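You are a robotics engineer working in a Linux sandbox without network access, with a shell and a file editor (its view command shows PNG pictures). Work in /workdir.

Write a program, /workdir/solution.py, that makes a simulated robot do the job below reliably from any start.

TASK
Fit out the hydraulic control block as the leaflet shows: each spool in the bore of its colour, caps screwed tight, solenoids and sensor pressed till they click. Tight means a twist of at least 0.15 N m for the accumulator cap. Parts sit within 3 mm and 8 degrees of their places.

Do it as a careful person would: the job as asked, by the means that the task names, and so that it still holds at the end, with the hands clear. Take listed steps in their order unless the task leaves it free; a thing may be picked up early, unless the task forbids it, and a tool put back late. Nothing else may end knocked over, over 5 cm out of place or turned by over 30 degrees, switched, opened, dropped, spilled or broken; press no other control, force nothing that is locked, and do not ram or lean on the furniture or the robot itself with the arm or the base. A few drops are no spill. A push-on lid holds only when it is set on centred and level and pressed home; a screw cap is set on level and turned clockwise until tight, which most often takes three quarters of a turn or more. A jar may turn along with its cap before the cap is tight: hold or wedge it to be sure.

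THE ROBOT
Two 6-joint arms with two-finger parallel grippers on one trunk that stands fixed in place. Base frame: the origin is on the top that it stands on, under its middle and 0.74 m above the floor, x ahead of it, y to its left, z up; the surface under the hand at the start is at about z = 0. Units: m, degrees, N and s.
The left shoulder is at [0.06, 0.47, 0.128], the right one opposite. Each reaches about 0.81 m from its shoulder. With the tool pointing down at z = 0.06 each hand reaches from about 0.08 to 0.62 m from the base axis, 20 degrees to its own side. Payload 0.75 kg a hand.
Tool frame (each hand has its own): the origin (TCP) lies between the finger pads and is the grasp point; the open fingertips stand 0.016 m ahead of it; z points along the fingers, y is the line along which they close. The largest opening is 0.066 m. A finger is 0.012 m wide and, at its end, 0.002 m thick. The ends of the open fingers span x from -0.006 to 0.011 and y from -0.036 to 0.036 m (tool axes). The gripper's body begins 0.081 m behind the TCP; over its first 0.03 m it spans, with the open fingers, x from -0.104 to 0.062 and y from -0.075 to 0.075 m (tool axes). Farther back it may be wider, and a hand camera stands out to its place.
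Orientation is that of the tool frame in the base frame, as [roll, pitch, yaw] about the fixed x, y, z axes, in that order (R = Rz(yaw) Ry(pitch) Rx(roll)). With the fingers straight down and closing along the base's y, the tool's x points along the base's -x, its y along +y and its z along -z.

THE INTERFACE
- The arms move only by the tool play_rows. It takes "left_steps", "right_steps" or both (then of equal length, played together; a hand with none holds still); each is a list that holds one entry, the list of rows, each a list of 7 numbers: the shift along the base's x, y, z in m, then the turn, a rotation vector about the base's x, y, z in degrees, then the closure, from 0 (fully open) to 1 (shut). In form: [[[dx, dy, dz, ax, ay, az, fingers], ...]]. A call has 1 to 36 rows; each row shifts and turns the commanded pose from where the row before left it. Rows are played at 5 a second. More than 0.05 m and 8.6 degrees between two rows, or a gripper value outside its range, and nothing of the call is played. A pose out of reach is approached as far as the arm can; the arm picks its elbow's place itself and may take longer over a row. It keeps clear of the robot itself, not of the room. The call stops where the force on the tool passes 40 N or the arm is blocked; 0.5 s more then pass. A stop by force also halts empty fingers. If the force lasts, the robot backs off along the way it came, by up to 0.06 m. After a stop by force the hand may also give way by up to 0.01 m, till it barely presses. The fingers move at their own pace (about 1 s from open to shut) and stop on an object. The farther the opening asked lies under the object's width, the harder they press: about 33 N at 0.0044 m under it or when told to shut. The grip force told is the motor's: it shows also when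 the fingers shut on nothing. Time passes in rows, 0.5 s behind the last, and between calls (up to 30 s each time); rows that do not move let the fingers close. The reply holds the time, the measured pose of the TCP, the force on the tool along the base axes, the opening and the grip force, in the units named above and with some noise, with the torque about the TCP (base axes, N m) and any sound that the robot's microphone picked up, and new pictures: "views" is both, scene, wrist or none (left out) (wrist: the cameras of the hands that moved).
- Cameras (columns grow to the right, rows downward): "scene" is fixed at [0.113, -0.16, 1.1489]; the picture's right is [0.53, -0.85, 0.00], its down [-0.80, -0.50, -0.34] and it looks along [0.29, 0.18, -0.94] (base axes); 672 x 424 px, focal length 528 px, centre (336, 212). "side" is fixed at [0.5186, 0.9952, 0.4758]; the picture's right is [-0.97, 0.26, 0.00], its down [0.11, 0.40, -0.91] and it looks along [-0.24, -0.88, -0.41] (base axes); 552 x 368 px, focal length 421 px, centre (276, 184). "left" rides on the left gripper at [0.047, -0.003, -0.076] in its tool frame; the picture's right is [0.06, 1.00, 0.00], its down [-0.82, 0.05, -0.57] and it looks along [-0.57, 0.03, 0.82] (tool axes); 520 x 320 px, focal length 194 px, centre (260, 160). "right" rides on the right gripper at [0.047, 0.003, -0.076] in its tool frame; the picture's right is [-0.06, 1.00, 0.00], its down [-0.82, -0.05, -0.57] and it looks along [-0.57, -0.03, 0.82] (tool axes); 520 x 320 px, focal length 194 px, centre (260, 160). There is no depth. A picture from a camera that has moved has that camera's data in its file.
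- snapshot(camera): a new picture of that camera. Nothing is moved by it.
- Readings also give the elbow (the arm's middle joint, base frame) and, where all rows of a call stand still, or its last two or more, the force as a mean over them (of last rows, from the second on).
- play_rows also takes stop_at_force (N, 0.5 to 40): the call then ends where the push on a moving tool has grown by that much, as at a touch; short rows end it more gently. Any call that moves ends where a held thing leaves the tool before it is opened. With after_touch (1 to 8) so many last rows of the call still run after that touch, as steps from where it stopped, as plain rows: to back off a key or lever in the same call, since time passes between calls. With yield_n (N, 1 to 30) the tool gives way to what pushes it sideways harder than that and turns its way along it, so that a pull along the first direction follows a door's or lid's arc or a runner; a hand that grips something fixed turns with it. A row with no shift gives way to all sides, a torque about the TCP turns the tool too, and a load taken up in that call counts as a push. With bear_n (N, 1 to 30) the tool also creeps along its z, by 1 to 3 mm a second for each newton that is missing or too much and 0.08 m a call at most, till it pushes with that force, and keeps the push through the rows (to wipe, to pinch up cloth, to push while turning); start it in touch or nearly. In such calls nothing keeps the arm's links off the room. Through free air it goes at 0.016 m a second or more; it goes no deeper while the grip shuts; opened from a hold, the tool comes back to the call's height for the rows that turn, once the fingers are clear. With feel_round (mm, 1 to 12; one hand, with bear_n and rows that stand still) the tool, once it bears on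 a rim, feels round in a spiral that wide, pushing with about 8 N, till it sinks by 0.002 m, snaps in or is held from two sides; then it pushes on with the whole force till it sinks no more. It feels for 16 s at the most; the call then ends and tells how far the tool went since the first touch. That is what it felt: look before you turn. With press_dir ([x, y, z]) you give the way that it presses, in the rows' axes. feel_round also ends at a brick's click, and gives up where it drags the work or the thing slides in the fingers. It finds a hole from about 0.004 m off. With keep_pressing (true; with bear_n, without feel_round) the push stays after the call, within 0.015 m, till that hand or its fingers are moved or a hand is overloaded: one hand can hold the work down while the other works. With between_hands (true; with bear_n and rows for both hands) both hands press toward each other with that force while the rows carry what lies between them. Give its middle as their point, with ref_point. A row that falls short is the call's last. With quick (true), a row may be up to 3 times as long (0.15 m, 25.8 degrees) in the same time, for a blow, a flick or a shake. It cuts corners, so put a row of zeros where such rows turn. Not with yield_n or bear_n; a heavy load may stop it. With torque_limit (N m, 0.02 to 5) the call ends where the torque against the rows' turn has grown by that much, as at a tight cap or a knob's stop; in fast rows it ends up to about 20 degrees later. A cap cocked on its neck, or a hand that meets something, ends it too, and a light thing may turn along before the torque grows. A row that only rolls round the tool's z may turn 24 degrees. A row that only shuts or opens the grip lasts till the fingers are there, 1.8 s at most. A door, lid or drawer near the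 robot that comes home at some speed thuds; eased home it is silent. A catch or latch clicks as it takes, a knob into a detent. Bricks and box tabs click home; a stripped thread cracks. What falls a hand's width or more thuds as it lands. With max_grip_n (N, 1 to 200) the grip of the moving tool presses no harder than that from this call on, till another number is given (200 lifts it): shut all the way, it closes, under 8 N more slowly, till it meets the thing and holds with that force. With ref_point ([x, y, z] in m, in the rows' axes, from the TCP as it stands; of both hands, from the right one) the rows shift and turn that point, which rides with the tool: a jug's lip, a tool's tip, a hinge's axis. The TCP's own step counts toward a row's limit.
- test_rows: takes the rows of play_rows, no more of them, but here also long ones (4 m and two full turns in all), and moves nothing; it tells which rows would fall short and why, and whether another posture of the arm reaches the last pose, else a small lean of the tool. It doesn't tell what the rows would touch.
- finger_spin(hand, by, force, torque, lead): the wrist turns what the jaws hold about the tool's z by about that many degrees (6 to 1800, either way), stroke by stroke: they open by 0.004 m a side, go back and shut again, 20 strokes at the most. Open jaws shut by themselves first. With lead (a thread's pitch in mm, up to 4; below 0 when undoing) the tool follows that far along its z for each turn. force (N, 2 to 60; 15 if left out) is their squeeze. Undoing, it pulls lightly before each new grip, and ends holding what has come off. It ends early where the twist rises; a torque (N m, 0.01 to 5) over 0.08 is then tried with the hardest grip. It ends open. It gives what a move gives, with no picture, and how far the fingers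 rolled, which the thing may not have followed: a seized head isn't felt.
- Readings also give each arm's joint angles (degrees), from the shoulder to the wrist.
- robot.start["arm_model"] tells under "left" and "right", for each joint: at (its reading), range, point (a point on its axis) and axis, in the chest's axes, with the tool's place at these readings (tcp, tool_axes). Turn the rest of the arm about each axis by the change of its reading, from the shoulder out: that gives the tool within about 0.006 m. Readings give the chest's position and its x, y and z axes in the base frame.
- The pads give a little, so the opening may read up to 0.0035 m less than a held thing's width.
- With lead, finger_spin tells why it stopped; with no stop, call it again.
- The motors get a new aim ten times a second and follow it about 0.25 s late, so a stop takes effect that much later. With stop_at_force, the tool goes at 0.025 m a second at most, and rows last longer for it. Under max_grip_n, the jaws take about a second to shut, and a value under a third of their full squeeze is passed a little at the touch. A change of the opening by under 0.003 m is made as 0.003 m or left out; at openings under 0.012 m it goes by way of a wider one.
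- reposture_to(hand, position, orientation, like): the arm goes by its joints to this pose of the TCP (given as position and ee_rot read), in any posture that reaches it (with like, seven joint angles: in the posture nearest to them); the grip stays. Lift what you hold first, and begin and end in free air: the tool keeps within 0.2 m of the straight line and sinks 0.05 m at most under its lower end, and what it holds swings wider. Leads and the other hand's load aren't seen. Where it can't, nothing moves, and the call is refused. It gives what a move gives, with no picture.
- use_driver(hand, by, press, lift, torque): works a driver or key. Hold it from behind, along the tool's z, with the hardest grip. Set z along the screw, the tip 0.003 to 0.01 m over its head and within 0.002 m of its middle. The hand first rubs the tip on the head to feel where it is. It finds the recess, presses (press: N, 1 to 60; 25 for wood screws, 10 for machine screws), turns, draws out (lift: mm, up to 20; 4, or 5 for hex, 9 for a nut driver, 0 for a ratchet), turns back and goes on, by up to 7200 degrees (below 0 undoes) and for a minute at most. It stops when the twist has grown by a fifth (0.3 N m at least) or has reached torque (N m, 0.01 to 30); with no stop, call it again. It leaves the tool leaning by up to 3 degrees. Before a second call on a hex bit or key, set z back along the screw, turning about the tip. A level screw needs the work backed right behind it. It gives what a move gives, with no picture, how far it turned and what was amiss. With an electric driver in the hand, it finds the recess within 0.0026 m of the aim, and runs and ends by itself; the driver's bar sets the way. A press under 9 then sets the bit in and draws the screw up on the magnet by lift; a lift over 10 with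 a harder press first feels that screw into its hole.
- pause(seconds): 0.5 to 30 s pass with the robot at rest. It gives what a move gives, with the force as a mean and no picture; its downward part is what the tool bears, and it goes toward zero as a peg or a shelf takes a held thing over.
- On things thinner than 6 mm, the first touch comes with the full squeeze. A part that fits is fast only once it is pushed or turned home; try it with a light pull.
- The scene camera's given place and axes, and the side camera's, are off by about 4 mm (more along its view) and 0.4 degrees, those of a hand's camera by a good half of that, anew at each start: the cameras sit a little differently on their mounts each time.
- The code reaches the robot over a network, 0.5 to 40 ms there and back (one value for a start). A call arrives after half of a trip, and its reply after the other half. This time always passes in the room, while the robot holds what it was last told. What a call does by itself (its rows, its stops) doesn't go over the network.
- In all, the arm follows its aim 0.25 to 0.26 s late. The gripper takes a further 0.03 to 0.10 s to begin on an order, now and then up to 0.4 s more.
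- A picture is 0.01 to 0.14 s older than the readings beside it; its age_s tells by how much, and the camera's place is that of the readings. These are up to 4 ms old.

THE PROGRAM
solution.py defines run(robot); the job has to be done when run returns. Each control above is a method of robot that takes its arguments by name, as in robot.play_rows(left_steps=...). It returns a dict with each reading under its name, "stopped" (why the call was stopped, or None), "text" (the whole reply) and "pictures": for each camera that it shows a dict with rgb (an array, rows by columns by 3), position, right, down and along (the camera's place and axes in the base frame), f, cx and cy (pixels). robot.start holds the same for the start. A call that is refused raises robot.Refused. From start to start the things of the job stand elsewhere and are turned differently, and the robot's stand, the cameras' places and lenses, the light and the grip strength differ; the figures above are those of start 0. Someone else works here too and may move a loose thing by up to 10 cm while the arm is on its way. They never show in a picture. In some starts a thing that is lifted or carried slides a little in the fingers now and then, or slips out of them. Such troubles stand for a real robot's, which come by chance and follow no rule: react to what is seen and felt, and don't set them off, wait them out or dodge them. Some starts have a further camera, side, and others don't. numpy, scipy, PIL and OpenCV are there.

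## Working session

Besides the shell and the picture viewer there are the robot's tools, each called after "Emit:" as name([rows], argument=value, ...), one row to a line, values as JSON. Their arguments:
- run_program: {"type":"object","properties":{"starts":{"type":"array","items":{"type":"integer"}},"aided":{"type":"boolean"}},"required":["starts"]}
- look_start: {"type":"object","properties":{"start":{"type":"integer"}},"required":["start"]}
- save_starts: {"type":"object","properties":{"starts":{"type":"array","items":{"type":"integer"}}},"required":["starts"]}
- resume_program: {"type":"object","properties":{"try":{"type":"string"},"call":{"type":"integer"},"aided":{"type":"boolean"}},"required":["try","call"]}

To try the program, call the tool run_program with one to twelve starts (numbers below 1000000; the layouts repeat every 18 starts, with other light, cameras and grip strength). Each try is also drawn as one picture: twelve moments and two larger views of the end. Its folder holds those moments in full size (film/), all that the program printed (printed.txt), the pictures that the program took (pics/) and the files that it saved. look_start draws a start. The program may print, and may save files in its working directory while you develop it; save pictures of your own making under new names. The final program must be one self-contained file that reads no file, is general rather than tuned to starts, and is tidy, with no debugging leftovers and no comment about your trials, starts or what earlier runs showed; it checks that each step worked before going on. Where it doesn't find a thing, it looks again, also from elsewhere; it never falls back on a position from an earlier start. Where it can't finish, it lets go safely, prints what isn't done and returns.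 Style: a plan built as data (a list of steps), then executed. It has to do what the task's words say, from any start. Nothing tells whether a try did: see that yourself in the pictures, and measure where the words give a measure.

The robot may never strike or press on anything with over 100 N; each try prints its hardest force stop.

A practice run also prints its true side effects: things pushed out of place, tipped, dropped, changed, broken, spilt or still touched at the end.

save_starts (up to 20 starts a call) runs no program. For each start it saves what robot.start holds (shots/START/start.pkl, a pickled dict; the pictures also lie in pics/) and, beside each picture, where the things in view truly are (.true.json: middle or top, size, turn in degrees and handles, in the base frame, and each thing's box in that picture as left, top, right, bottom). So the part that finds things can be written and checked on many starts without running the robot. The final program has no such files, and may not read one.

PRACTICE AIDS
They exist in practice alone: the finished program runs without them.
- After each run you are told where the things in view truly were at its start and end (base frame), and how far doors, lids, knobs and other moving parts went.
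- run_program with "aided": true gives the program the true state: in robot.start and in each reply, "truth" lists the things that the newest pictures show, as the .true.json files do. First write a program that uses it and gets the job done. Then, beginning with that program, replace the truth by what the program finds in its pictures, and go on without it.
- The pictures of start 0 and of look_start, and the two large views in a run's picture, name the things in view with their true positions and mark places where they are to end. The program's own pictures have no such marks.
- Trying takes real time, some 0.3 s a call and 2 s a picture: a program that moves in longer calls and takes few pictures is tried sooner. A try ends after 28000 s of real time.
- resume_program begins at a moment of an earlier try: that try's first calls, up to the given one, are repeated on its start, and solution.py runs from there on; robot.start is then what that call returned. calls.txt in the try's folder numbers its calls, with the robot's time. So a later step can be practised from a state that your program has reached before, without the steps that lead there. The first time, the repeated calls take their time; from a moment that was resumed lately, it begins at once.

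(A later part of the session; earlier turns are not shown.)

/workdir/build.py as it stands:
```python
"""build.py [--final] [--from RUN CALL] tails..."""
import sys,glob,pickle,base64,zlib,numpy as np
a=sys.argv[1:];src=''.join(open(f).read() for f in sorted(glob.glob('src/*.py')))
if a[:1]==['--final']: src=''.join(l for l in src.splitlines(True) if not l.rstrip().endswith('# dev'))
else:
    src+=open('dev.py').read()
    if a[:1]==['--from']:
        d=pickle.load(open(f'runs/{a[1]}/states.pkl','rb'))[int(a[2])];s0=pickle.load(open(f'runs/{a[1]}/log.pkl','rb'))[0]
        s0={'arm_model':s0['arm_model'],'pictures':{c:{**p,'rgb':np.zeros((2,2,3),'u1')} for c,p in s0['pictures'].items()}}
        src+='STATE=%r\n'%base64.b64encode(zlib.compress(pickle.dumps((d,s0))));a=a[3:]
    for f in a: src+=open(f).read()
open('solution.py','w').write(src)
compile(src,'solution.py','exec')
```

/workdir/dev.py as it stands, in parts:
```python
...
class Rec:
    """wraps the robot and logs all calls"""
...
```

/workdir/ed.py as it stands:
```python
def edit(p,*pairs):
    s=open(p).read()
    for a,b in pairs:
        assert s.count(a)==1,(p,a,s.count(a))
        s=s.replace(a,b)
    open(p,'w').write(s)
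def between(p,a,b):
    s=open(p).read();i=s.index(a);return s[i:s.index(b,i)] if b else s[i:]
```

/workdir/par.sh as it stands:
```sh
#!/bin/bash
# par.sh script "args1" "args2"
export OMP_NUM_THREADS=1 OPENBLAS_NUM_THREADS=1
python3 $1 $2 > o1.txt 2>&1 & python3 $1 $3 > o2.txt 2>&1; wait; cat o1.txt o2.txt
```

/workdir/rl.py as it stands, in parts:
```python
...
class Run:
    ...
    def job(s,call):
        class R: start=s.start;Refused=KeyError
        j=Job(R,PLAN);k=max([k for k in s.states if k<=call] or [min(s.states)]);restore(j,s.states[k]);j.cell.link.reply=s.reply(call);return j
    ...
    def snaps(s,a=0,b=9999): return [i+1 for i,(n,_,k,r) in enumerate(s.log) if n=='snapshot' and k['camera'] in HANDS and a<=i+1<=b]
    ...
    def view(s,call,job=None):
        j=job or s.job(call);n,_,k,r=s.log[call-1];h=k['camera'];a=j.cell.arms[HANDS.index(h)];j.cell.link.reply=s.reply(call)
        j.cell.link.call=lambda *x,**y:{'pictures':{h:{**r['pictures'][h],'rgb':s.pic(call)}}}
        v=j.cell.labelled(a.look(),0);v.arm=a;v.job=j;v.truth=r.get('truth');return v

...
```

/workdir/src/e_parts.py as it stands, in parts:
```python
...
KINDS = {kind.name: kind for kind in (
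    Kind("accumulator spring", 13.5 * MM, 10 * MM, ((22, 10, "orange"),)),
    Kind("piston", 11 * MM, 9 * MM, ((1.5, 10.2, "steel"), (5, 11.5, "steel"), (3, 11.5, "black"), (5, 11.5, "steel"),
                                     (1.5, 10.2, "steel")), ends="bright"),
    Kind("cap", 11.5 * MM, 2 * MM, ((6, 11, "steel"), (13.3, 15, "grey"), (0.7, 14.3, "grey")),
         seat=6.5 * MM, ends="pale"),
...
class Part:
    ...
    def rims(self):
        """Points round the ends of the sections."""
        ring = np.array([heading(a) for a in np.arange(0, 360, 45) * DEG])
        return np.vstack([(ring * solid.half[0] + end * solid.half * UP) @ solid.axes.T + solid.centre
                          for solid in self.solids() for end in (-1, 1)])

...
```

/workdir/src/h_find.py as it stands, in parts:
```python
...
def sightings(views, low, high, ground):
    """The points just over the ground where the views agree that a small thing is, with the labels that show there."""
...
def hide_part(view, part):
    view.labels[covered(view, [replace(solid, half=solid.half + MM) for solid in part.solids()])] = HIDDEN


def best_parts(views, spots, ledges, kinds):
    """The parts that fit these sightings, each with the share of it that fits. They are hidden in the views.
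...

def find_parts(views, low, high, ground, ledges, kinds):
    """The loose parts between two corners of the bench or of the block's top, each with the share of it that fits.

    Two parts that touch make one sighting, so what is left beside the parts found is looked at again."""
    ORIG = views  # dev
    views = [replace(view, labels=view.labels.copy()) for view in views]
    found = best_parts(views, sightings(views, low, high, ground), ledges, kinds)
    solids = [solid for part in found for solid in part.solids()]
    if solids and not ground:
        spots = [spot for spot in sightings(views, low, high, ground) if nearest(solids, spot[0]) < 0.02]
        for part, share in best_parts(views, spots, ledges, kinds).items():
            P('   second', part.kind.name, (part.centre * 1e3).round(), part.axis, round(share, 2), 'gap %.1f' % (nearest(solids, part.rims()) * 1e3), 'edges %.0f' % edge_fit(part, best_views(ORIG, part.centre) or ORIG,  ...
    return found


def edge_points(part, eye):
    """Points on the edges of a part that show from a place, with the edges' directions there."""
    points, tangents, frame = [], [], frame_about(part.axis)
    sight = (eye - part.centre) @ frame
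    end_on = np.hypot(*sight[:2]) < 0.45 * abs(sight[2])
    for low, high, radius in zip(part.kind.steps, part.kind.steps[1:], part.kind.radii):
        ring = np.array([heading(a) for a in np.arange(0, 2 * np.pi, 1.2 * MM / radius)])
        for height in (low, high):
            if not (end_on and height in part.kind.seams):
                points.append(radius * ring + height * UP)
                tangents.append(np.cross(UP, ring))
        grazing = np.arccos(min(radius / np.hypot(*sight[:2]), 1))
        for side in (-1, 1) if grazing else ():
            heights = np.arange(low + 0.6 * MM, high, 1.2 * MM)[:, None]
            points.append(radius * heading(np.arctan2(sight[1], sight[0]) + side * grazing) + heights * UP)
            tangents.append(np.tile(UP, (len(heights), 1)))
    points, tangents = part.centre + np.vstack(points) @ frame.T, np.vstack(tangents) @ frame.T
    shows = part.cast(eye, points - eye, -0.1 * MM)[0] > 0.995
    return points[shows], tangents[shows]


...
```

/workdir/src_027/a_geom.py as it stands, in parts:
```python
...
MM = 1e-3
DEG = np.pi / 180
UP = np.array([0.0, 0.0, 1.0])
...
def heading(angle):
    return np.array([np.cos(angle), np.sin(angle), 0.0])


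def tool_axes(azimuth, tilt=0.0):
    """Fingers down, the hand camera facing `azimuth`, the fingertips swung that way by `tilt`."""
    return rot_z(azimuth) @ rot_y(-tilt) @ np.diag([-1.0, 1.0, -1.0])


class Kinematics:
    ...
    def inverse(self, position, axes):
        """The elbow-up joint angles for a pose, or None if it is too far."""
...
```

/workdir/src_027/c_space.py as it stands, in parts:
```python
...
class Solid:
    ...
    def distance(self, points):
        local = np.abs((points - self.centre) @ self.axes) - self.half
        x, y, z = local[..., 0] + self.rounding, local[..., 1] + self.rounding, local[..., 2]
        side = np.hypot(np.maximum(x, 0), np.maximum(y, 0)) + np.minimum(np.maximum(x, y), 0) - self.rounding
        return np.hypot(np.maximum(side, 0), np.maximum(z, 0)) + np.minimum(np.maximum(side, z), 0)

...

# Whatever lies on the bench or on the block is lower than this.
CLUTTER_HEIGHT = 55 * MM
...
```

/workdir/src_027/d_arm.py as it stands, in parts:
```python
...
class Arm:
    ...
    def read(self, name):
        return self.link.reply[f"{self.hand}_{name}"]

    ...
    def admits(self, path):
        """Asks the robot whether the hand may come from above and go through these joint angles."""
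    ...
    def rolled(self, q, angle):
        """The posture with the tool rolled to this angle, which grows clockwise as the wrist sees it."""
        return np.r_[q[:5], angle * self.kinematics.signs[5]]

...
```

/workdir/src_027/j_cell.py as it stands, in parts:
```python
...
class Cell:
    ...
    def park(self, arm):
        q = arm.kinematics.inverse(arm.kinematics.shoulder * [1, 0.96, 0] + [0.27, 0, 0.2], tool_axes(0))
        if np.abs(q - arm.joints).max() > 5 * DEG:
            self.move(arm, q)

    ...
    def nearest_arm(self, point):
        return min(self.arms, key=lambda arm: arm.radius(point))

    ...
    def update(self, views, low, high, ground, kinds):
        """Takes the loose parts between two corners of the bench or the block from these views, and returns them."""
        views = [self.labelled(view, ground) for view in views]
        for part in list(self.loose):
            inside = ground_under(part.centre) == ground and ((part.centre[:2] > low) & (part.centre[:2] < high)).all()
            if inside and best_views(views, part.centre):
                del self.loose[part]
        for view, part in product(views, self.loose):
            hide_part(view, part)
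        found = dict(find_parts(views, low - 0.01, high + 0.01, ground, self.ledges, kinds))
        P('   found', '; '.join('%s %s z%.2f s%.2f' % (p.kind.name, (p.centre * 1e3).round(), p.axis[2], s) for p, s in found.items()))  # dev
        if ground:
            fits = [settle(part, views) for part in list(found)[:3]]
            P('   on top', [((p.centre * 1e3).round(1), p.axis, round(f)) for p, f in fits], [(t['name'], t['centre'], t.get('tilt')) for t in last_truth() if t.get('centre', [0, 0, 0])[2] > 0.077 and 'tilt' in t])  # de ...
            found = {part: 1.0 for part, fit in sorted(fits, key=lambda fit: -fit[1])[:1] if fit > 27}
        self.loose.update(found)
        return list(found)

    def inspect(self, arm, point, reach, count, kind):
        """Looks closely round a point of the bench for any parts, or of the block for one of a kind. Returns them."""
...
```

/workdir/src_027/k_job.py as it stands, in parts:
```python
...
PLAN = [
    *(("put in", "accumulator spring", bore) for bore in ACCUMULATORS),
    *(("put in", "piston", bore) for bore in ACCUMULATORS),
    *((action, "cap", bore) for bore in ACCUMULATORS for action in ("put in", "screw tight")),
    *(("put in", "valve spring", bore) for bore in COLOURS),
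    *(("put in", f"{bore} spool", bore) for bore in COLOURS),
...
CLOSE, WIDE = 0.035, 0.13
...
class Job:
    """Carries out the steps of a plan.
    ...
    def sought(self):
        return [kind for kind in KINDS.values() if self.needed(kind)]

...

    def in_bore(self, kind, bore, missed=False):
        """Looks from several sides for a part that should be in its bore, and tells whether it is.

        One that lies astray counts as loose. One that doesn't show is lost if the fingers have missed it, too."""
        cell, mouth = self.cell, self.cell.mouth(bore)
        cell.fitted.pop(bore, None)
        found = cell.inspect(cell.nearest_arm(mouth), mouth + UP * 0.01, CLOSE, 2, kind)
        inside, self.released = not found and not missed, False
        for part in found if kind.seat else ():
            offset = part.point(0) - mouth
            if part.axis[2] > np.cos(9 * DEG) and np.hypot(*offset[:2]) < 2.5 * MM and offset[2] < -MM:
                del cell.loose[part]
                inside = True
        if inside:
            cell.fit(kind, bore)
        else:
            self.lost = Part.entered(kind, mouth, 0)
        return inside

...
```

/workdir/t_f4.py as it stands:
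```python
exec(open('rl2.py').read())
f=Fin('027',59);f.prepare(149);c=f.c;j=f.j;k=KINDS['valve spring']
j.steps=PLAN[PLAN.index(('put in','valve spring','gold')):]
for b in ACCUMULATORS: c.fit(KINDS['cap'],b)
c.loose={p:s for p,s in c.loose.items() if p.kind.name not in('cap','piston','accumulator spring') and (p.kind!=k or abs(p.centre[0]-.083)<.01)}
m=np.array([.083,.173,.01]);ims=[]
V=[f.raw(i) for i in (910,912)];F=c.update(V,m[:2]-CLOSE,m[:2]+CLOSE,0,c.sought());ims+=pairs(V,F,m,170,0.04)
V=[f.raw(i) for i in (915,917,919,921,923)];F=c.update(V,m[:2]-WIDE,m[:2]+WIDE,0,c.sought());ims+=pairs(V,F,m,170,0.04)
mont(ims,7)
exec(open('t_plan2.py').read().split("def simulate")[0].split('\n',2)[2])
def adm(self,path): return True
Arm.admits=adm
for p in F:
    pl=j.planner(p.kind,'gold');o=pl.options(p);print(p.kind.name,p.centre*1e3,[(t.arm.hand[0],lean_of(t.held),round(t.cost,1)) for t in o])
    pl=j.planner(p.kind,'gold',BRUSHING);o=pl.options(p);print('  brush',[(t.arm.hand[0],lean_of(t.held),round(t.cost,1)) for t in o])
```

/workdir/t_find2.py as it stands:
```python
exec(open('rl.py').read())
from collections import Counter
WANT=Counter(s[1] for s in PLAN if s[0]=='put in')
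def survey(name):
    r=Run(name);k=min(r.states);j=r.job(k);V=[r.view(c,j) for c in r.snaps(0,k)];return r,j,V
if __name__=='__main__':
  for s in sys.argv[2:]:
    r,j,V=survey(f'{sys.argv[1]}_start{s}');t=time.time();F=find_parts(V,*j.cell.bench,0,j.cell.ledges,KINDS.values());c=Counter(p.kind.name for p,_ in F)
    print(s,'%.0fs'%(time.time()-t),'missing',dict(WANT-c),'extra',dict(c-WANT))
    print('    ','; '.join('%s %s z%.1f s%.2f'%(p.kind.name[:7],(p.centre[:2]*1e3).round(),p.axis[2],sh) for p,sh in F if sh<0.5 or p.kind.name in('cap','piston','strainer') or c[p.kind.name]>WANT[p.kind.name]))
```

```bash
cd /workdir; sed -n 60,101p src/c_space.py; python3 - <<'E'
from ed import *
edit('src/c_space.py',('''# Whatever lies on the bench''','''def nearest(solids, points):
    """The least distance between the solids and the points, which is below zero inside a solid."""
    return min(solid.distance(points).min() for solid in solids)


# Whatever lies on the bench'''))
E
grep -n "nearest" src/*.py
cat > t_sec.py <<'E'
"""second pass on the close looks of a run"""
exec(open('rl.py').read())
import re
for s in sys.argv[2:]:
    r=Run(f'{sys.argv[1]}_start{s}');L=open(r.dir+'/out.txt').read().splitlines();n=0
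    for l0,l1 in zip(L,L[1:]):
        m=re.match(r"\s*(\d+)   plan \('(\w+)', '([\w ]+)', array\((\[.*?\])\)",l0);f=re.match(r"\s*(\d+)    found (.*)",l1)
        if not(m and f): continue
        a,b=int(m[1]),int(f[1]);c=np.array(eval(m[4]))*MM;S=r.snaps(a+1,b)
        if len(S)!=2 or c[2]>0.05: continue
        j=r.job(a);V=[r.view(k,j) for k in S]
        for p in j.cell.loose:
            if np.abs(p.centre-c)[:2].max()>0.035:
                for v in V: hide_part(v,p)
        P=lambda *x: print(s,a,m[3],*x,flush=True)
        F=find_parts(V,c[:2]-.045,c[:2]+.045,0,j.cell.ledges,j.sought());n+=1
        old=[(x[1],np.array([float(t) for t in x[2].split()]),float(x[3]),float(x[4])) for x in re.finditer(r"([a-z][a-z ]+) \[([-\d. ]+)\] z([-\d.]+) s([\d.]+)",f[2])]
        o=min(old,key=lambda o:np.linalg.norm(o[1]-c*1e3),default=None);p=min(F.items(),key=lambda f:np.linalg.norm(f[0].centre-c),default=None)
        if not(o and p and p[0].kind.name==o[0] and abs(np.arcsin(p[0].axis[2].clip(-1,1))-np.arcsin(o[2]))<0.16 and np.isfinite(p[1]) and np.linalg.norm(p[0].centre*1e3-o[1])<3) or p[1]<o[3]-0.08:
            print(s,a,'DIFF old',o,'new',p and (p[0].kind.name,(p[0].centre*1e3).round(),p[0].axis[2].round(2),round(p[1],2)))
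    print(s,n,'looks',flush=True)
E
sed -i 's/found = dict(find_parts(views, low - 0.01, high + 0.01, ground, self.ledges, kinds))/found = find_parts(views, low - 0.01, high + 0.01, ground, self.ledges, kinds)/' src/j_cell.py
python3 t_f4.py 2>&1 | cut -c1-300
```

```text
def room_for(points, needs, solids, enough=0.04):
    """The least room left between the points and the solids or the bench, up to `enough`."""
    middle = (points.min(0) + points.max(0)) / 2
    reach = np.linalg.norm(points - middle, axis=1).max() + needs.max()
    least = min(enough, (points[:, 2] - needs).min())
    for solid in solids:
        if solid.distance(middle) < reach + least:
            least = min(least, (solid.distance(points) - needs).min())
    return least


def finger_mask(view, offset, axes, margin):
    """The pixels that the fingers leave free for a camera at this place in the tool frame."""
    own = View(view.rgb, offset, axes, view.f, view.centre)
    mask = np.zeros(view.rgb.shape[:2], np.uint8)
    for side in (-1, 1):
        points = finger_points(view.gap, side)
        for z0, z1 in zip(FINGER[:-1, 0], FINGER[1:, 0]):
            piece = own.project(points[(points[:, 2] <= z0) & (points[:, 2] >= z1)])
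            cv2.fillConvexPoly(mask, cv2.convexHull(piece.round().astype(np.int32)), 1)
        foot = own.project(points[points[:, 2] <= -45 * MM])
        foot = np.vstack([foot, foot + [0, 400], foot + [side * 400, 200]])
        cv2.fillConvexPoly(mask, cv2.convexHull(foot.round().astype(np.int32)), 1)
    return clearance(mask) > margin


def covered(view, solids):
    """The pixels in which one of the solids stands."""
    mask = np.zeros(view.rgb.shape[:2], np.uint8)
    for solid in solids:
        pixels = view.project(solid.lattice(max(solid.half.max() / 4, 0.01)))
        pixels = pixels[pixels[:, 0] > -9999]
        if len(pixels) > 2:
            cv2.fillConvexPoly(mask, cv2.convexHull(pixels.round().astype(np.int32)), 1)
    return mask > 0


def blocked(starts, ends, solids):
    """Which of the straight lines between these points run through one of the solids."""
    points = np.linspace(starts, ends, 24)
    return np.min([solid.distance(points) for solid in solids], 0).min(0) < 0
src/a_geom.py:136:    """How many pixels away from each pixel the nearest one of the mask is."""
src/c_space.py:30:def nearest(solids, points):
src/d_arm.py:97:    def solve(self, position, axes, nearest=FOOT_ZONE[0]):
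src/d_arm.py:103:        return q if self.radius(wrist) > 0.17 and (self.radius(tool) > nearest or tool[2] > FOOT_ZONE[1]) else None
src/h_find.py:167:    """The nearest views that show a point, from unlike directions."""
src/h_find.py:250:        spots = [spot for spot in sightings(views, low, high, ground) if nearest(solids, spot[0]) < 0.02]
src/h_find.py:252:            P('   second', part.kind.name, (part.centre * 1e3).round(), part.axis, round(share, 2), 'gap %.1f' % (nearest(solids, part.rims()) * 1e3), 'edges %.0f' % edge_fit(part, best_views(ORIG, part.centre) or ORIG, MM)[0])  # dev
src/i_plan.py:144:    """Places for a part on free patches of the bench, the roomiest and nearest first."""
src/j_cell.py:10:def nearest_first(start, postures):
src/j_cell.py:129:        for q in nearest_first(arm.joints, postures):
src/j_cell.py:143:    def nearest_arm(self, point):
src/k_job.py:65:                seen += self.find_again(self.cell.nearest_arm(unseen[0].centre), unseen[0])
src/k_job.py:82:        """The move that takes away the nearest thing that can be moved from beside one of these parts, or None."""
src/k_job.py:102:                cell.inspect(cell.nearest_arm(part.centre), part.centre, CLOSE, 2, kind)
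src/k_job.py:106:        self.cell.inspect(self.cell.nearest_arm(middle), middle, 0.11, 4, kind)
src/k_job.py:112:                    lambda: cell.inspect(cell.nearest_arm(spot), spot + UP * 0.01, WIDE, 5, kind),
src/k_job.py:268:        found = cell.inspect(cell.nearest_arm(mouth), mouth + UP * 0.01, CLOSE, 2, kind)
   second valve spring [ 77. 170.  10.] [0.02 0.   1.  ] 0.56 gap 2.5 edges 26
   found blue spool [ 94. 171.  17.] z1.00 s0.89
   second valve spring [ 77. 170.  10.] [ 0.02 -0.    1.  ] 0.8 gap 2.7 edges 28
   found blue spool [ 94. 171.  18.] z1.00 s0.88; gold spool [180. 121.  17.] z1.00 s0.85
blue spool [ 94.33 170.76  17.61] [('l', 20.0, np.float64(0.5)), ('l', -20.0, np.float64(0.3)), ('l', 30.0, np.float64(0.8)), ('l', -30.0, np.float64(0.5)), ('l', 38.0, np.float64(1.0)), ('l', -38.0, np.float64(0.7)), ('l', 45.0, np.float64(1.2)), ('l', -45.0, np.float64(3.0)), ('l', 52.0, np.float6
  brush [('l', 20.0, np.float64(0.5)), ('l', -20.0, np.float64(0.3)), ('l', 30.0, np.float64(0.8)), ('l', -30.0, np.float64(0.5)), ('l', 38.0, np.float64(1.0)), ('l', -38.0, np.float64(0.7)), ('l', 45.0, np.float64(1.2)), ('l', -45.0, np.float64(3.0)), ('l', 52.0, np.float64(1.6)), ('l', 60.0, np.fl
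gold spool [179.92 120.65  16.78] [('l', -0.0, np.float64(0.0)), ('l', 10.0, np.float64(0.0)), ('l', -10.0, np.float64(0.0)), ('l', 20.0, np.float64(0.3)), ('l', -20.0, np.float64(0.8)), ('l', 30.0, np.float64(1.7)), ('l', -30.0, np.float64(2.0)), ('l', 38.0, np.float64(3.6)), ('l', -38.0, np.float6
  brush [('l', -0.0, np.float64(0.0)), ('l', 10.0, np.float64(0.0)), ('l', -10.0, np.float64(0.0)), ('l', 20.0, np.float64(0.3)), ('l', -20.0, np.float64(0.8)), ('l', 30.0, np.float64(1.7)), ('l', -30.0, np.float64(2.0)), ('l', 38.0, np.float64(3.6)), ('l', -38.0, np.float64(3.5)), ('l', 45.0, np.fl
```

```bash
cd /workdir; sed -i 's/def nearest(solids, points)/def least_distance(solids, points)/' src/c_space.py; sed -i 's/nearest(solids, /least_distance(solids, /g' src/h_find.py; time ./par.sh t_sec.py "026 36 37 41 43 44 45" "026 46 47 49 50 51 52" | cut -c1-220
```

```text
36 487 DIFF old None new None
36 26 looks
37 672 DIFF old ('solenoid', array([ 169., -104.,   13.]), 0.01, 0.74) new ('solenoid', array([ 169., -104.,   13.]), np.float64(0.0), np.float64(0.64))
37 23 looks
41 197 piston    second piston [185.   2.  11.] [-0.35  0.94  0.01] 0.29 gap -1.7 edges 7
41 350 valve spring    second strainer [134.  72.  18.] [-0.   -0.01  1.  ] 0.41 gap 4.0 edges 4
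41 724 solenoid    second strainer [ 170. -160.   19.] [0.02 0.04 1.  ] 0.44 gap -2.4 edges 18
41 724 solenoid    second strainer [ 157. -152.    9.] [ 0.14 -0.99  0.01] 0.27 gap -9.1 edges 13
41 19 looks
43 24 looks
44 124 DIFF old None new None
44 178 accumulator spring    second strainer [208. -62.   9.] [-0.65 -0.76 -0.  ] 0.46 gap -6.1 edges 12
44 834 solenoid    second strainer [ 280. -399.   10.] [-0.1  -0.99  0.02] 0.5 gap -9.7 edges 20
44 834 solenoid    second strainer [ 281. -457.   11.] [-0.02 -1.    0.04] 0.28 gap 11.9 edges 23
44 851 solenoid    second strainer [ 191. -153.   10.] [ 0.02 -1.    0.03] 0.59 gap -0.3 edges 10
44 881 solenoid    second strainer [ 325. -257.   27.] [1.   0.01 0.05] 0.32 gap -2.3 edges 24
44 28 looks
45 897 DIFF old ('solenoid', array([ 471., -143.,   14.]), 0.01, 0.68) new ('solenoid', array([ 471., -143.,   14.]), np.float64(0.01), np.float64(0.51))
45 25 looks
46 22 looks
47 237 DIFF old None new None
47 23 looks
49 786 solenoid    second strainer [221.  -0.  10.] [ 0.25  0.97 -0.01] 0.61 gap -8.7 edges 9
49 827 solenoid    second solenoid [ 567. -145.   14.] [ 0.6 -0.8 -0. ] 0.28 gap -5.3 edges 20
49 23 looks
50 262 cap    second valve spring [ 386. -451.    7.] [-0.96  0.29  0.  ] 0.29 gap 6.5 edges 16
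50 892 solenoid    second strainer [ 346. -185.   10.] [-0.7   0.72 -0.02] 0.37 gap -4.7 edges 16
50 27 looks
51 22 looks
52 148 accumulator spring    second piston [339. 408.  11.] [-0.94  0.34 -0.01] 0.25 gap -7.8 edges 11
52 641 solenoid    second solenoid [ 464. -475.   27.] [ 0.01  0.01 -1.  ] 0.27 gap 32.5 edges 20
52 842 solenoid    second strainer [ 176. -112.   10.] [ 0.99 -0.11 -0.  ] 0.42 gap -9.0 edges 16
52 24 looks
real	2m4.577s
user	3m39.577s
sys	0m14.145s
```

```bash
cd /workdir; cat > t_sec2.py <<'E'
exec(open('t_find2.py').read().split("if __name__")[0])
for s in sys.argv[2:]:
    r,j,V=survey(f'{sys.argv[1]}_start{s}');t=time.time();P=lambda *x: print(s,*x,flush=True);F=find_parts(V,*j.cell.bench,0,j.cell.ledges,KINDS.values());print(s,'%.0fs'%(time.time()-t))
E
time ./par.sh t_sec2.py "026 36 37 41 43 44 45" "026 46 47 49 50 51 52" | cut -c1-220
```

```text
36 55s
37    second valve spring [443. 131.   7.] [ 0.02  1.   -0.  ] 0.31 gap -7.5 edges 21
37    second piston [369. 511.  12.] [ 0.43  0.9  -0.  ] 0.27 gap -5.3 edges 22
37 63s
41    second piston [ 260. -391.    8.] [-0.  0.  1.] 0.38 gap -10.3 edges 27
41    second valve spring [493. -59.   7.] [ 0.17  0.99 -0.  ] 0.31 gap 5.9 edges 28
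41 58s
43    second piston [ 409. -240.   12.] [ 1.   -0.04  0.  ] 0.41 gap -2.4 edges 21
43 63s
44    second piston [ 324. -236.   12.] [0.41 0.91 0.01] 0.44 gap -7.0 edges 19
44    second cap [  38. -333.   11.] [ 0.    0.01 -1.  ] 0.51 gap 1.2 edges 2
44    second valve spring [ 364. -505.    7.] [ 1.   -0.03 -0.01] 0.29 gap -3.9 edges 28
44    second piston [ 240. -413.   12.] [0.94 0.35 0.01] 0.36 gap -3.0 edges 24
44    second valve spring [ 293. -272.   11.] [-0.01  0.03  1.  ] 0.25 gap 13.5 edges 14
44    second piston [ 315. -257.   14.] [-0.18  0.85  0.49] 0.27 gap -4.9 edges 21
44    second valve spring [ 337. -509.    7.] [-0.97  0.25 -0.01] 0.26 gap -4.1 edges 23
44    second solenoid [  30. -327.   27.] [ 0.  0. -1.] 0.26 gap 2.5 edges 2
44    second piston [567. 148.  12.] [0.96 0.27 0.  ] 0.3 gap 7.9 edges 24
44 68s
45    second solenoid [ 581. -495.   26.] [ 0. -0. -1.] 0.3 gap -4.6 edges 27
45    second valve spring [ 238. -230.    7.] [-0.41  0.91 -0.02] 0.28 gap -0.5 edges 24
45    second strainer [ 575. -502.   17.] [ 0.01 -0.01 -1.  ] 0.26 gap -1.7 edges 27
45    second valve spring [ 205. -249.   10.] [-0.   -0.01  1.  ] 0.32 gap -8.0 edges 25
45    second strainer [ 268. -510.   18.] [-0.02  0.    1.  ] 0.25 gap -0.6 edges 18
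45 55s
46    second piston [462. 370.  12.] [ 0.99 -0.1   0.01] 0.29 gap 6.1 edges 23
46 63s
47 62s
49 50s
50 56s
51    second piston [ 548. -111.   11.] [-0.93  0.36 -0.  ] 0.27 gap 13.7 edges 24
51 66s
52    second cap [ 440. -519.   15.] [-0.79 -0.61  0.03] 0.51 gap -9.1 edges 22
52    second piston [326. 405.  11.] [-0.87  0.49 -0.01] 0.33 gap -4.8 edges 21
52    second piston [ 443. -552.   12.] [ 0.99 -0.1  -0.  ] 0.32 gap -7.6 edges 27
52 54s
real	6m28.306s
user	12m28.113s
sys	0m3.020s
```

```bash
cd /workdir; python3 - <<'E'
from ed import *
old=between('src/h_find.py','def find_parts(','def edge_points(')
new='''def find_parts(views, low, high, ground, ledges, kinds):
    """The loose parts between two corners of the bench or of the block's top, each with the share of it that fits.

    Two parts that touch make one sighting, so what is left beside the parts found is looked at again."""
    views = [replace(view, labels=view.labels.copy()) for view in views]
    found = best_parts(views, sightings(views, low, high, ground), ledges, kinds)
    solids = [solid for part in found for solid in part.solids()]
    if solids and not ground:
        spots = [spot for spot in sightings(views, low, high, ground) if least_distance(solids, spot[0]) < 0.02]
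        found.update((part, share) for part, share in best_parts(views, spots, ledges, kinds).items()
                     if share > 0.45 and least_distance(solids, part.rims()) > -2 * MM)
    return found


'''
edit('src/h_find.py',(old,new))
E
cat src/b_block.py src/c_calib.py; cat t_f2.py t_f3.py | head -60
```

```text
# ---------------------------------------------------------------- the block

BLOCK_TOP = 76 * MM
BLOCK_HALF = np.array([55, 105]) * MM
RING_RADIUS = 17 * MM
COLOURS = ("red", "green", "blue", "gold")
# Each bore's place on the top and the radius of its mouth, in mm.
LAYOUT = {"red": (27.5, 75, 9.5), "green": (27.5, 25, 9.5), "blue": (27.5, -25, 9.5), "gold": (27.5, -75, 9.5),
          "left accumulator": (-27.5, 75, 13.5), "strainer": (-27.5, 25, 11.5), "sensor": (-27.5, -25, 6.5),
          "right accumulator": (-27.5, -75, 13.5)}
BORES = {name: np.array([x * MM, y * MM, BLOCK_TOP]) for name, (x, y, _) in LAYOUT.items()}


def on_block(block, local):
    """Base coordinates of points given in the frame of a block that stands at (x, y, yaw)."""
    return np.asarray(local) @ rot_z(block[2]).T + [block[0], block[1], 0]


def ground_under(point):
    return BLOCK_TOP if point[2] > 0.8 * BLOCK_TOP else 0.0


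def ring_tints(rgb):
    """How strongly each pixel shows the red, green, blue and gold of the rings."""
    r, g, b = np.moveaxis(rgb.astype(np.float32), -1, 0)
    tints = [r - np.maximum(g, b) - 0.7 * np.abs(g - b), g - np.maximum(r, b), b - np.maximum(r, g),
             np.minimum(r, g) - b - 0.7 * np.abs(r - g)]
    return [np.clip((t - 12) / 25, 0, 1) for t in tints]


def ring_scores(view, xs, ys):
    """For each colour, how well a ring centred on each grid point fits the picture."""
    step = xs[1] - xs[0]
    grid = np.stack([*np.meshgrid(xs, ys, indexing="ij"), np.full((len(xs), len(ys)), BLOCK_TOP)], -1)
    pixels = view.project(grid)
    seen = view.sees(pixels)
    span = np.arange(-26 * MM, 26.1 * MM, step)
    radius = np.hypot(*np.meshgrid(span, span))
    band = (np.abs(radius - RING_RADIUS) < 2.6 * MM).astype(np.float32)
    rest = ((radius < 12 * MM) | ((radius > 22 * MM) & (radius < 26 * MM))).astype(np.float32)
    kernel = band / band.sum() - 1.5 * rest / rest.sum()
    return [cv2.filter2D(sample(t, pixels) * seen, -1, kernel) for t in ring_tints(view.rgb)]


def find_block(view):
    """The block's (x, y, yaw) from its row of coloured rings, or None if they don't show."""
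    step = 2 * MM
    xs, ys = np.arange(0.1, 0.7, step), np.arange(-0.4, 0.4, step)
    scores = [np.clip(cv2.dilate(s, np.ones((3, 3))), 0, 0.4) for s in ring_scores(view, xs, ys)]
    best = (0, None)
    for yaw in np.arange(-180, 180, 2) * DEG:
        shifts = [on_block((0, 0, yaw), BORES[c])[:2] / step for c in COLOURS]
        stack = np.array([cv2.warpAffine(s, np.float32([[1, 0, -dy], [0, 1, -dx]]), s.shape[::-1])
                          for s, (dx, dy) in zip(scores, shifts)])
        total = np.sqrt(stack).sum(0)
        i, j = np.unravel_index(total.argmax(), total.shape)
        if total[i, j] > best[0] and (stack[:, i, j] > 0.08).sum() >= 3:
            best = (total[i, j], np.array([xs[i], ys[j], yaw]))
    return best[1]


def ring_centres(view, block):
    """(block point, pixel) for the middle of each ring that shows near where it is expected."""
    step = 1.5 * MM
    xs, ys = (np.arange(-0.15, 0.15, step) + c for c in block[:2])
    found = []
    for colour, score in zip(COLOURS, ring_scores(view, xs, ys)):
        x, y, _ = on_block(block, BORES[colour])
        score = score * (np.hypot(*np.meshgrid(xs - x, ys - y, indexing="ij")) < 0.05)
        i, j = np.unravel_index(score.argmax(), score.shape)
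        if score[i, j] > 0.22:
            found.append((BORES[colour], view.project([xs[i], ys[j], BLOCK_TOP])))
    return found


def block_edges(view, block, reach):
    """Points of the rings and of the top's outline with the pixels where they show.

    Each is looked for across its line, up to `reach` from where it is expected.
    Returns block points, pixels, the lines' normals in the picture and weights."""
    angles = np.arange(0, 360, 9) * DEG
    radial = np.stack([np.cos(angles), np.sin(angles), 0 * angles], -1)
    points = [BORES[c] + RING_RADIUS * radial for c in COLOURS]
    normals = [radial] * 4
    for axis in (0, 1):
        along = np.arange(-BLOCK_HALF[1 - axis] + 0.01, BLOCK_HALF[1 - axis] - 0.009, 0.005)
        for sign in (-1, 1):
            side = np.full((len(along), 3), BLOCK_TOP)
            side[:, axis], side[:, 1 - axis] = sign * BLOCK_HALF[axis], along
            points.append(side)
            normals.append(np.tile(sign * np.eye(3)[axis], (len(along), 1)))
    points, normals = np.vstack(points), np.vstack(normals)
    step, half = 0.2 * MM, 16
    offsets = np.arange(-round(reach / step) - half, round(reach / step) + half + 1) * step
    pixels = view.project(on_block(block, points[:, None] + offsets[:, None] * normals[:, None]))
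    seen = view.sees(pixels).all(1)
    rgb = sample(view.rgb.astype(np.float32), pixels)
    tints = ring_tints(rgb)
    span = np.arange(-half, half + 1) * step
    ridge = np.exp(-0.5 * (span / (1.5 * MM)) ** 2) * (1 - (span / (1.5 * MM)) ** 2)
    ridge -= ridge.mean()
    edge = -span * np.exp(-0.5 * (span / (0.7 * MM)) ** 2)
    kept = []
    for i in np.flatnonzero(seen):
        ring = i // len(angles)
        kernel = -ridge if ring < 4 else edge
        response = np.correlate(rgb[i].min(1), kernel / np.abs(kernel).sum() * 2)
        k = response.argmax()
        if not 0 < k < len(response) - 1 or response[k] < 20:
            continue
        if ring < 4 and tints[ring][i, k + half] < 0.3:
            continue
        a, b, c = response[k - 1:k + 2]
        offset = offsets[k + half] + step * 0.5 * (a - c) / (a - 2 * b + c)
        spot = points[i] + offset * normals[i]
        here, beside = view.project(on_block(block, [spot, spot + MM * np.cross(UP, normals[i])]))
        tangent = unit(beside - here)
        kept.append([*points[i], *here, tangent[1], -tangent[0], 1.0 if ring < 4 else 0.4])
    kept = np.array(kept).reshape(-1, 8)
    return kept[:, :3], kept[:, 3:5], kept[:, 5:7], kept[:, 7]


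# ---------------------------------------------------------------- calibration

class Calibration:
    """Where an arm and its camera truly are.

    The errors are the joints' offsets, the shift and turn of the camera's mount, and the shift and tilt of the arm's
    foot. SPREAD is how large they usually are."""
    SPREAD = np.r_[[2.5 * DEG] * 6, [2.5 * MM] * 3, [0.25 * DEG] * 3, 3 * MM, 3 * MM, 1.2 * MM, [0.35 * DEG] * 2]

    def __init__(self, kinematics, tool_pose, view):
        position, axes = tool_pose
        self.kinematics = kinematics
        self.mount = axes.T @ (view.position - position), axes.T @ view.axes
        self.set(np.zeros(len(self.SPREAD)))

    def set(self, errors):
        self.errors = errors
        self.tilt = from_rotvec([*errors[15:], 0])
        self.shift = errors[12:15] + self.kinematics.shoulder - self.tilt @ self.kinematics.shoulder

    def chain(self, joints):
        """The true elbow, wrist and TCP positions and the tool's axes at these joint readings."""
        *points, axes = self.kinematics.chain(joints + self.errors[:6])
        return *(np.array(points) @ self.tilt.T + self.shift), self.tilt @ axes

    def tool(self, joints):
        return self.chain(joints)[2:]

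    def joints(self, position, axes):
        """The joint readings that put the tool at a true pose, or None."""
        q = self.kinematics.inverse((position - self.shift) @ self.tilt, self.tilt.T @ axes)
        return None if q is None else q - self.errors[:6]

    def camera(self, position, axes):
        return (position + axes @ (self.mount[0] + self.errors[6:9]),
                axes @ self.mount[1] @ from_rotvec(self.errors[9:12]))

    def locate(self, view):
        view.position, view.axes = self.camera(*self.tool(view.joints))
        return view

    def prepare(self, view, margin=2.5):
        """Gives a hand camera's view its true place and masks the fingers, with a margin in pixels."""
        view.free = finger_mask(view, *self.camera(np.zeros(3), np.eye(3)), margin)
        return self.locate(view)


@dataclass
class Fix:
    """A camera's pose in the block's frame as one picture shows it; `root` weighs a miss of that pose."""
    view: View
    position: np.ndarray
    axes: np.ndarray
    root: np.ndarray


def resect(view, block, points, pixels, normals, weights, noise):
    """Fits the camera's pose to block points that show at the given pixels, across the given normals."""
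    back = rot_z(-block[2])
    position, axes = back @ (view.position - [block[0], block[1], 0]), back @ view.axes
    loose = np.diag([1 / 0.05 ** 2] * 3 + [1 / 0.2 ** 2] * 3)
    for width in (30, 10, 4, 2, 2, 2):
        arms = points - position
        local = arms @ axes
        flat = local[:, :2] / local[:, 2:]
        miss = ((view.f * flat + view.centre - pixels) * normals).sum(1)
        slope = np.c_[normals, -(normals * flat).sum(1)] * view.f / local[:, 2:] @ axes.T
        jacobian = np.c_[-slope, np.cross(slope, arms)]
        trust = (weights / noise) ** 2 / (1 + (miss / noise / width) ** 2)
        information = jacobian.T * trust @ jacobian + loose
        step = -np.linalg.solve(information, jacobian.T @ (trust * miss))
        position, axes = position + step[:3], from_rotvec(step[3:]) @ axes
    reading = np.diag([(0.2 * MM) ** 2] * 3 + [(0.05 * DEG) ** 2] * 3)
    root = np.linalg.cholesky(np.linalg.inv(np.linalg.inv(information) + reading)).T
    return Fix(view, position, axes, root)


def rough_fix(view, block):
    found = ring_centres(view, block)
    if len(found) < 3:
        return None
    points, pixels = (np.repeat(column, 2, axis=0) for column in zip(*found))
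    return resect(view, block, points, pixels, np.tile(np.eye(2), (len(found), 1)), 1.0, 1.5)


def fine_fix(view, block, reach=2.5 * MM):
    edges = block_edges(view, block, reach)
    return resect(view, block, *edges, 0.3) if len(edges[0]) >= 30 else None


def adjust(calibrations, block, fixes):
    """Fits both arms' errors and the block's pose to the fixes. Returns that pose and each fix's miss."""
    spread = np.r_[Calibration.SPREAD, Calibration.SPREAD, 0.02, 0.02, 5 * DEG]

    def unpack(x):
        for hand, errors in zip(HANDS, np.split((x * spread)[:-3], 2)):
            calibrations[hand].set(errors)
        return block + (x * spread)[-3:]

    def misses(x):
        *middle, yaw = unpack(x)
        back, rows = rot_z(-yaw), []
        for fix in fixes:
            view = calibrations[fix.view.hand].locate(fix.view)
            turn = cv2.Rodrigues(back @ view.axes @ fix.axes.T)[0].ravel()
            rows.append(fix.root @ np.r_[back @ (view.position - [*middle, 0]) - fix.position, turn])
        return np.array(rows)

    x = np.r_[calibrations["left"].errors, calibrations["right"].errors, 0, 0, 0] / spread
    for width in (1000, 10, 4):
        trust = 1 / np.sqrt(1 + (misses(x) ** 2).sum(1, keepdims=True) / width ** 2)
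        x = least_squares(lambda y: np.r_[(misses(y) * trust).ravel(), y], x, max_nfev=4).x
    return unpack(x), np.linalg.norm(misses(x), axis=1)


def calibrate(calibrations, block, views):
    """Calibrates the arms on pictures of the block. Returns its pose, the fixes and their misses."""
    for measure, margin in ((rough_fix, 6), (rough_fix, 6), (lambda v, b: fine_fix(v, b, 4 * MM), 10), (fine_fix, 5)):
        fixes = [measure(calibrations[view.hand].prepare(view, margin), block) for view in views]
        fixes = [fix for fix in fixes if fix is not None]
        if not fixes:
            return block, [], np.zeros(0)
        block, misses = adjust(calibrations, block, fixes)
    return block, fixes, misses
exec(open('rl2.py').read())
f=Fin('027',61);f.prepare(149);c=f.c
print(f.start['arm_model']['left']['range'],f.start['arm_model']['right']['range'])
for a in c.arms:
    print(a.hand,(a.calibration.errors[:6]/DEG).round(1))
    for b in ACCUMULATORS:
        m=c.mouth(b);q=a.calibration.joints(m+UP*0.02,tool_axes(np.arctan2(*(m-a.kinematics.shoulder)[1::-1])));print(b,m,q if q is None else (q/DEG).round(1))
for s in range(18):
    T=[t for ff in glob.glob(f'shots/{s}/pics/*.true.json') for t in json.load(open(ff))['things']]
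    st=pickle.load(open(f'shots/{s}/start.pkl','rb'));b=find_block(View.of(st['pictures']['scene']))
    if b is None: print(s,None);continue
    o=[]
    for bb in ACCUMULATORS:
        m=on_block(b,BORES[bb]);o.append([(round(np.degrees(np.arctan2(abs(sy-m[1]),m[0]-.06))),round(np.hypot(sy-m[1],m[0]-.06)*1e3)) for sy in (.47,-.47)])
    print(s,(b[:2]*1e3).round(),o)
exec(open('rl2.py').read())
f=Fin('027',58);f.prepare(150);c=f.c;m=c.mouth('red');k=KINDS['valve spring']
for b in ACCUMULATORS: c.fit(KINDS['cap'],b)
v=c.labelled(f.raw(579,0.027),BLOCK_TOP);print(clear_round(m,v));ims=pairs([v],[],m,200,0.05)
V=[f.raw(i) for i in (582,585,587)];F=c.update(V,m[:2]-CLOSE,m[:2]+CLOSE,BLOCK_TOP,[k]);print([(p.centre*1e3,p.axis) for p in F],m*1e3)
ims+=pairs(V,F,m,200,0.05)
for p in F: del c.loose[p]
V=[f.raw(i) for i in (589,591,593,595,597,599)];F=c.update(V,m[:2]-CLOSE,m[:2]+CLOSE,BLOCK_TOP,[k])
ims+=pairs(V[:2],F,m,200,0.05)
mont(ims,6)
```

```bash
cd /workdir; grep -c "truth True" runs/026_start*/out.txt | tr '\n' ' '; echo; grep -A3 "truth False" runs/026_start*/out.txt | cut -c1-220 | grep -v "==" | head -60
```

```text
runs/026_start36/out.txt:18 runs/026_start37/out.txt:20 runs/026_start41/out.txt:20 runs/026_start43/out.txt:20 runs/026_start44/out.txt:20 runs/026_start45/out.txt:20 runs/026_start46/out.txt:20 runs/026_start47/out.txt:20 runs/026_start49/out.txt:20 runs/026_start50/out.txt:18 runs/026_start51/out.txt:20 runs/026_start52/out.txt:20 
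runs/026_start36/out.txt: 310   truth False []
runs/026_start36/out.txt- 317    found 
runs/026_start36/out.txt- 317    on top [] []
--
runs/026_start36/out.txt: 649   truth False []
runs/026_start36/out.txt- 656    found 
runs/026_start36/out.txt- 656    on top [] []
--
runs/026_start50/out.txt: 145   truth False []
runs/026_start50/out.txt- 152    found 
runs/026_start50/out.txt- 152    on top [] []
--
runs/026_start50/out.txt: 512   truth False []
runs/026_start50/out.txt- 519    found 
runs/026_start50/out.txt- 519    on top [] []
```

```bash
cd /workdir; python3 t_f3.py 2>&1 | cut -c1-300
```

```text
False
   found 
   on top [] []
[] [358.98  28.75  76.  ]
   found 
   on top [] []
```

```bash
cd /workdir; python3 - <<'E'
from ed import *
edit('src/k_job.py',
('''        One that lies astray counts as loose. One that doesn't show is lost if the fingers have missed it, too."""
        cell, mouth = self.cell, self.cell.mouth(bore)
        cell.fitted.pop(bore, None)
        found = cell.inspect(cell.nearest_arm(mouth), mouth + UP * 0.01, CLOSE, 2, kind)
''','''        One that lies astray counts as loose. One that doesn't show is lost if the fingers have missed it, too."""
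        cell, mouth = self.cell, self.cell.mouth(bore)
        cell.fitted.pop(bore, None)
        found = cell.inspect(cell.nearest_arm(mouth), mouth + UP * 0.01, CLOSE, 2, kind)
        if found and not kind.seat and not self.borne_out(found[0]):
            found = []
'''),
('''    def in_bore(self, kind, bore, missed=False):''','''    def borne_out(self, part):
        """Whether a part on the block shows again from more sides, as a shadow there doesn't."""
        cell = self.cell
        again = cell.inspect(cell.nearest_arm(part.centre), part.centre, 1.5 * CLOSE, 4, part.kind)
        if any(map(part.meets, again)):
            return True
        for other in (part, *again):
            cell.loose.pop(other, None)
        return False

    def in_bore(self, kind, bore, missed=False):'''))
E
python3 t_f2.py 2>&1 | cut -c1-300
```

```text
[[-175.0, 175.0], [-104.0, 70.0], [0.0, 0.0], [2.0, 178.0], [-175.0, 175.0], [-105.0, 126.0], [-175.0, 175.0]] [[-175.0, 175.0], [-104.0, 70.0], [0.0, 0.0], [2.0, 178.0], [-175.0, 175.0], [-105.0, 126.0], [-175.0, 175.0]]
left [-1.1 -0.4 -0.1  2.1  1.7 -1. ]
left accumulator [0.2  0.23 0.08] [ 61.9  -8.1 125.7  -2.8  60.9   1.8]
right accumulator [0.2  0.08 0.08] [71.8 16.  94.8 -2.8 67.8  1.6]
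right [-0.1  0.1  0.3  1.  -0.2  1.3]
left accumulator [0.2  0.23 0.08] None
right accumulator [0.2  0.08 0.08] [75.6 48.5 38.5 -1.  92.8 -1.3]
0 [384.  54.] [[(49, 453), (63, 670)], [(59, 571), (57, 537)]]
1 [382.  -6.] [[(53, 498), (61, 616)], [(62, 623), (53, 487)]]
2 [326. -48.] [[(62, 503), (65, 549)], [(68, 641), (55, 422)]]
3 [374.  86.] [[(47, 421), (66, 693)], [(58, 541), (59, 560)]]
4 [318. -52.] [[(62, 503), (65, 546)], [(69, 638), (56, 413)]]
5 [276.  48.] [[(61, 395), (72, 624)], [(69, 530), (67, 481)]]
6 [380.  10.] [[(53, 484), (62, 627)], [(61, 610), (54, 500)]]
7 [234. 142.] [[(59, 293), (78, 704)], [(70, 427), (75, 557)]]
8 [376. -94.] [[(59, 568), (57, 535)], [(66, 701), (46, 417)]]
9 [332. -66.] [[(62, 522), (63, 540)], [(68, 656), (54, 409)]]
10 [278. 146.] [[(52, 314), (74, 718)], [(65, 440), (71, 574)]]
11 None
12 [322. -48.] [[(62, 502), (65, 551)], [(69, 636), (56, 418)]]
13 [380. 112.] [[(44, 407), (66, 719)], [(56, 523), (60, 585)]]
14 [328. -50.] [[(61, 506), (64, 552)], [(68, 640), (55, 420)]]
15 [328. -56.] [[(62, 512), (64, 547)], [(68, 645), (55, 415)]]
16 [376. -92.] [[(59, 567), (57, 539)], [(66, 697), (47, 417)]]
17 [372.  -6.] [[(55, 492), (62, 609)], [(63, 620), (54, 482)]]
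```

```bash
cd /workdir; cat > x4.py <<'E'
def run(robot):
    global REC
    REC=Rec(robot);job=Job(REC,PLAN);c=job.cell
    for a in c.arms: c.park(a)
    for a in c.arms:
        for r in (0.43,0.55):
            o=[]
            for w in (72,73,74,74.5,75,75.5,76,77,79,82):
                az=w*DEG*a.kinematics.signs[0]
                for roll in (-130,130):
                    q=a.rolled(a.kinematics.inverse(a.kinematics.shoulder*[1,1,0]+r*heading(az)+UP*0.095,tool_axes(az)),roll*DEG)
                    o.append('%s%s'%(w if roll<0 else '','+' if a.admits([q]) else '-'))
            print(a.hand,r,' '.join(o))
    print(str(REC.log[-1][3]['text'])[:600])
E
python3 build.py x4.py
```

```text
(no output)
```

Emit:
run_program(starts=[61], aided=true)

```text
start 61: the program ran to its end; ended at 10 s after 84 calls; force stops 0; side effects: none; picture: runs/029_start61/film.png
truly, at the start (base frame, m): valve spring middle [0.36, 0.499, 0.01], turned 127.0 degrees; red spool middle [0.375, 0.275, 0.017], turned -155.0 degrees; valve spring middle [0.268, 0.608, 0.01], turned -85.0 degrees; green spool middle [0.315, 0.458, 0.017], turned 116.0 degrees; valve spring middle [0.1, 0.307, 0.01], turned -167.0 degrees; blue spool middle [0.328, 0.239, 0.017], turned 69.0 degrees; valve spring middle [0.129, 0.233, 0.01], turned 30.0 degrees; gold spool middle [0.34, 0.277, 0.017], turned 165.0 degrees; accumulator spring middle [0.055, 0.14, 0.011], turned -120.0 degrees; accumulator piston middle [0.056, 0.223, 0.008], turned -13.0 degrees; accumulator spring middle [0.366, 0.385, 0.011], turned 108.0 degrees; accumulator piston middle [0.277, 0.283, 0.012], turned 100.0 degrees; oil strainer middle [0.08, 0.012, 0.018], turned 123.0 degrees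; shift solenoid middle [0.393, -0.237, 0.014], turned 7.0 degrees; shift solenoid middle [0.438, -0.053, 0.014], turned -155.0 degrees; shift solenoid middle [0.23, -0.306, 0.014], turned -20.0 degrees
truly, at the end (base frame, m): valve spring middle [0.36, 0.499, 0.01], turned 127.0 degrees; red spool middle [0.375, 0.275, 0.017], turned -155.0 degrees; valve spring middle [0.268, 0.608, 0.01], turned -85.0 degrees; green spool middle [0.315, 0.458, 0.017], turned 116.0 degrees; valve spring middle [0.1, 0.307, 0.01], turned -167.0 degrees; blue spool middle [0.328, 0.239, 0.017], turned 69.0 degrees; valve spring middle [0.129, 0.233, 0.01], turned 30.0 degrees; gold spool middle [0.34, 0.277, 0.017], turned 165.0 degrees; accumulator spring middle [0.055, 0.14, 0.011], turned -120.0 degrees; accumulator piston middle [0.056, 0.223, 0.008], turned -13.0 degrees; accumulator spring middle [0.366, 0.385, 0.011], turned 108.0 degrees; accumulator piston middle [0.277, 0.283, 0.012], turned 100.0 degrees; oil strainer middle [0.08, 0.012, 0.018], turned 123.0 degrees; shift solenoid middle [0.393, -0.237, 0.014], turned 7.0 degrees; shift solenoid middle [0.438, -0.053, 0.014], turned -155.0 degrees; shift solenoid middle [0.23, -0.306, 0.014], turned -20.0 degrees
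left 0.43 72+ + 73+ + 74+ + 74.5+ + 75+ + 75.5+ + 76+ + 77- - 79- - 82- -
left 0.55 72+ + 73+ + 74+ + 74.5+ + 75+ + 75.5+ + 76+ + 77- - 79- - 82- -
right 0.43 72+ + 73+ + 74+ + 74.5+ + 75+ + 75.5+ + 76+ + 77- - 79- - 82- -
right 0.55 72+ + 73+ + 74+ + 74.5+ + 75+ + 75.5+ + 76+ + 77- - 79- - 82- -
right hand would fall short: row 5, 6, 7, 8 (row 5: the arm would meet the robot's body; short by 0.053 m and 4.0 degrees; no clear posture reaches the last pose from here; it does with the tool turned by [22.0, 20.0, 1.0] degrees about the base axes)
```

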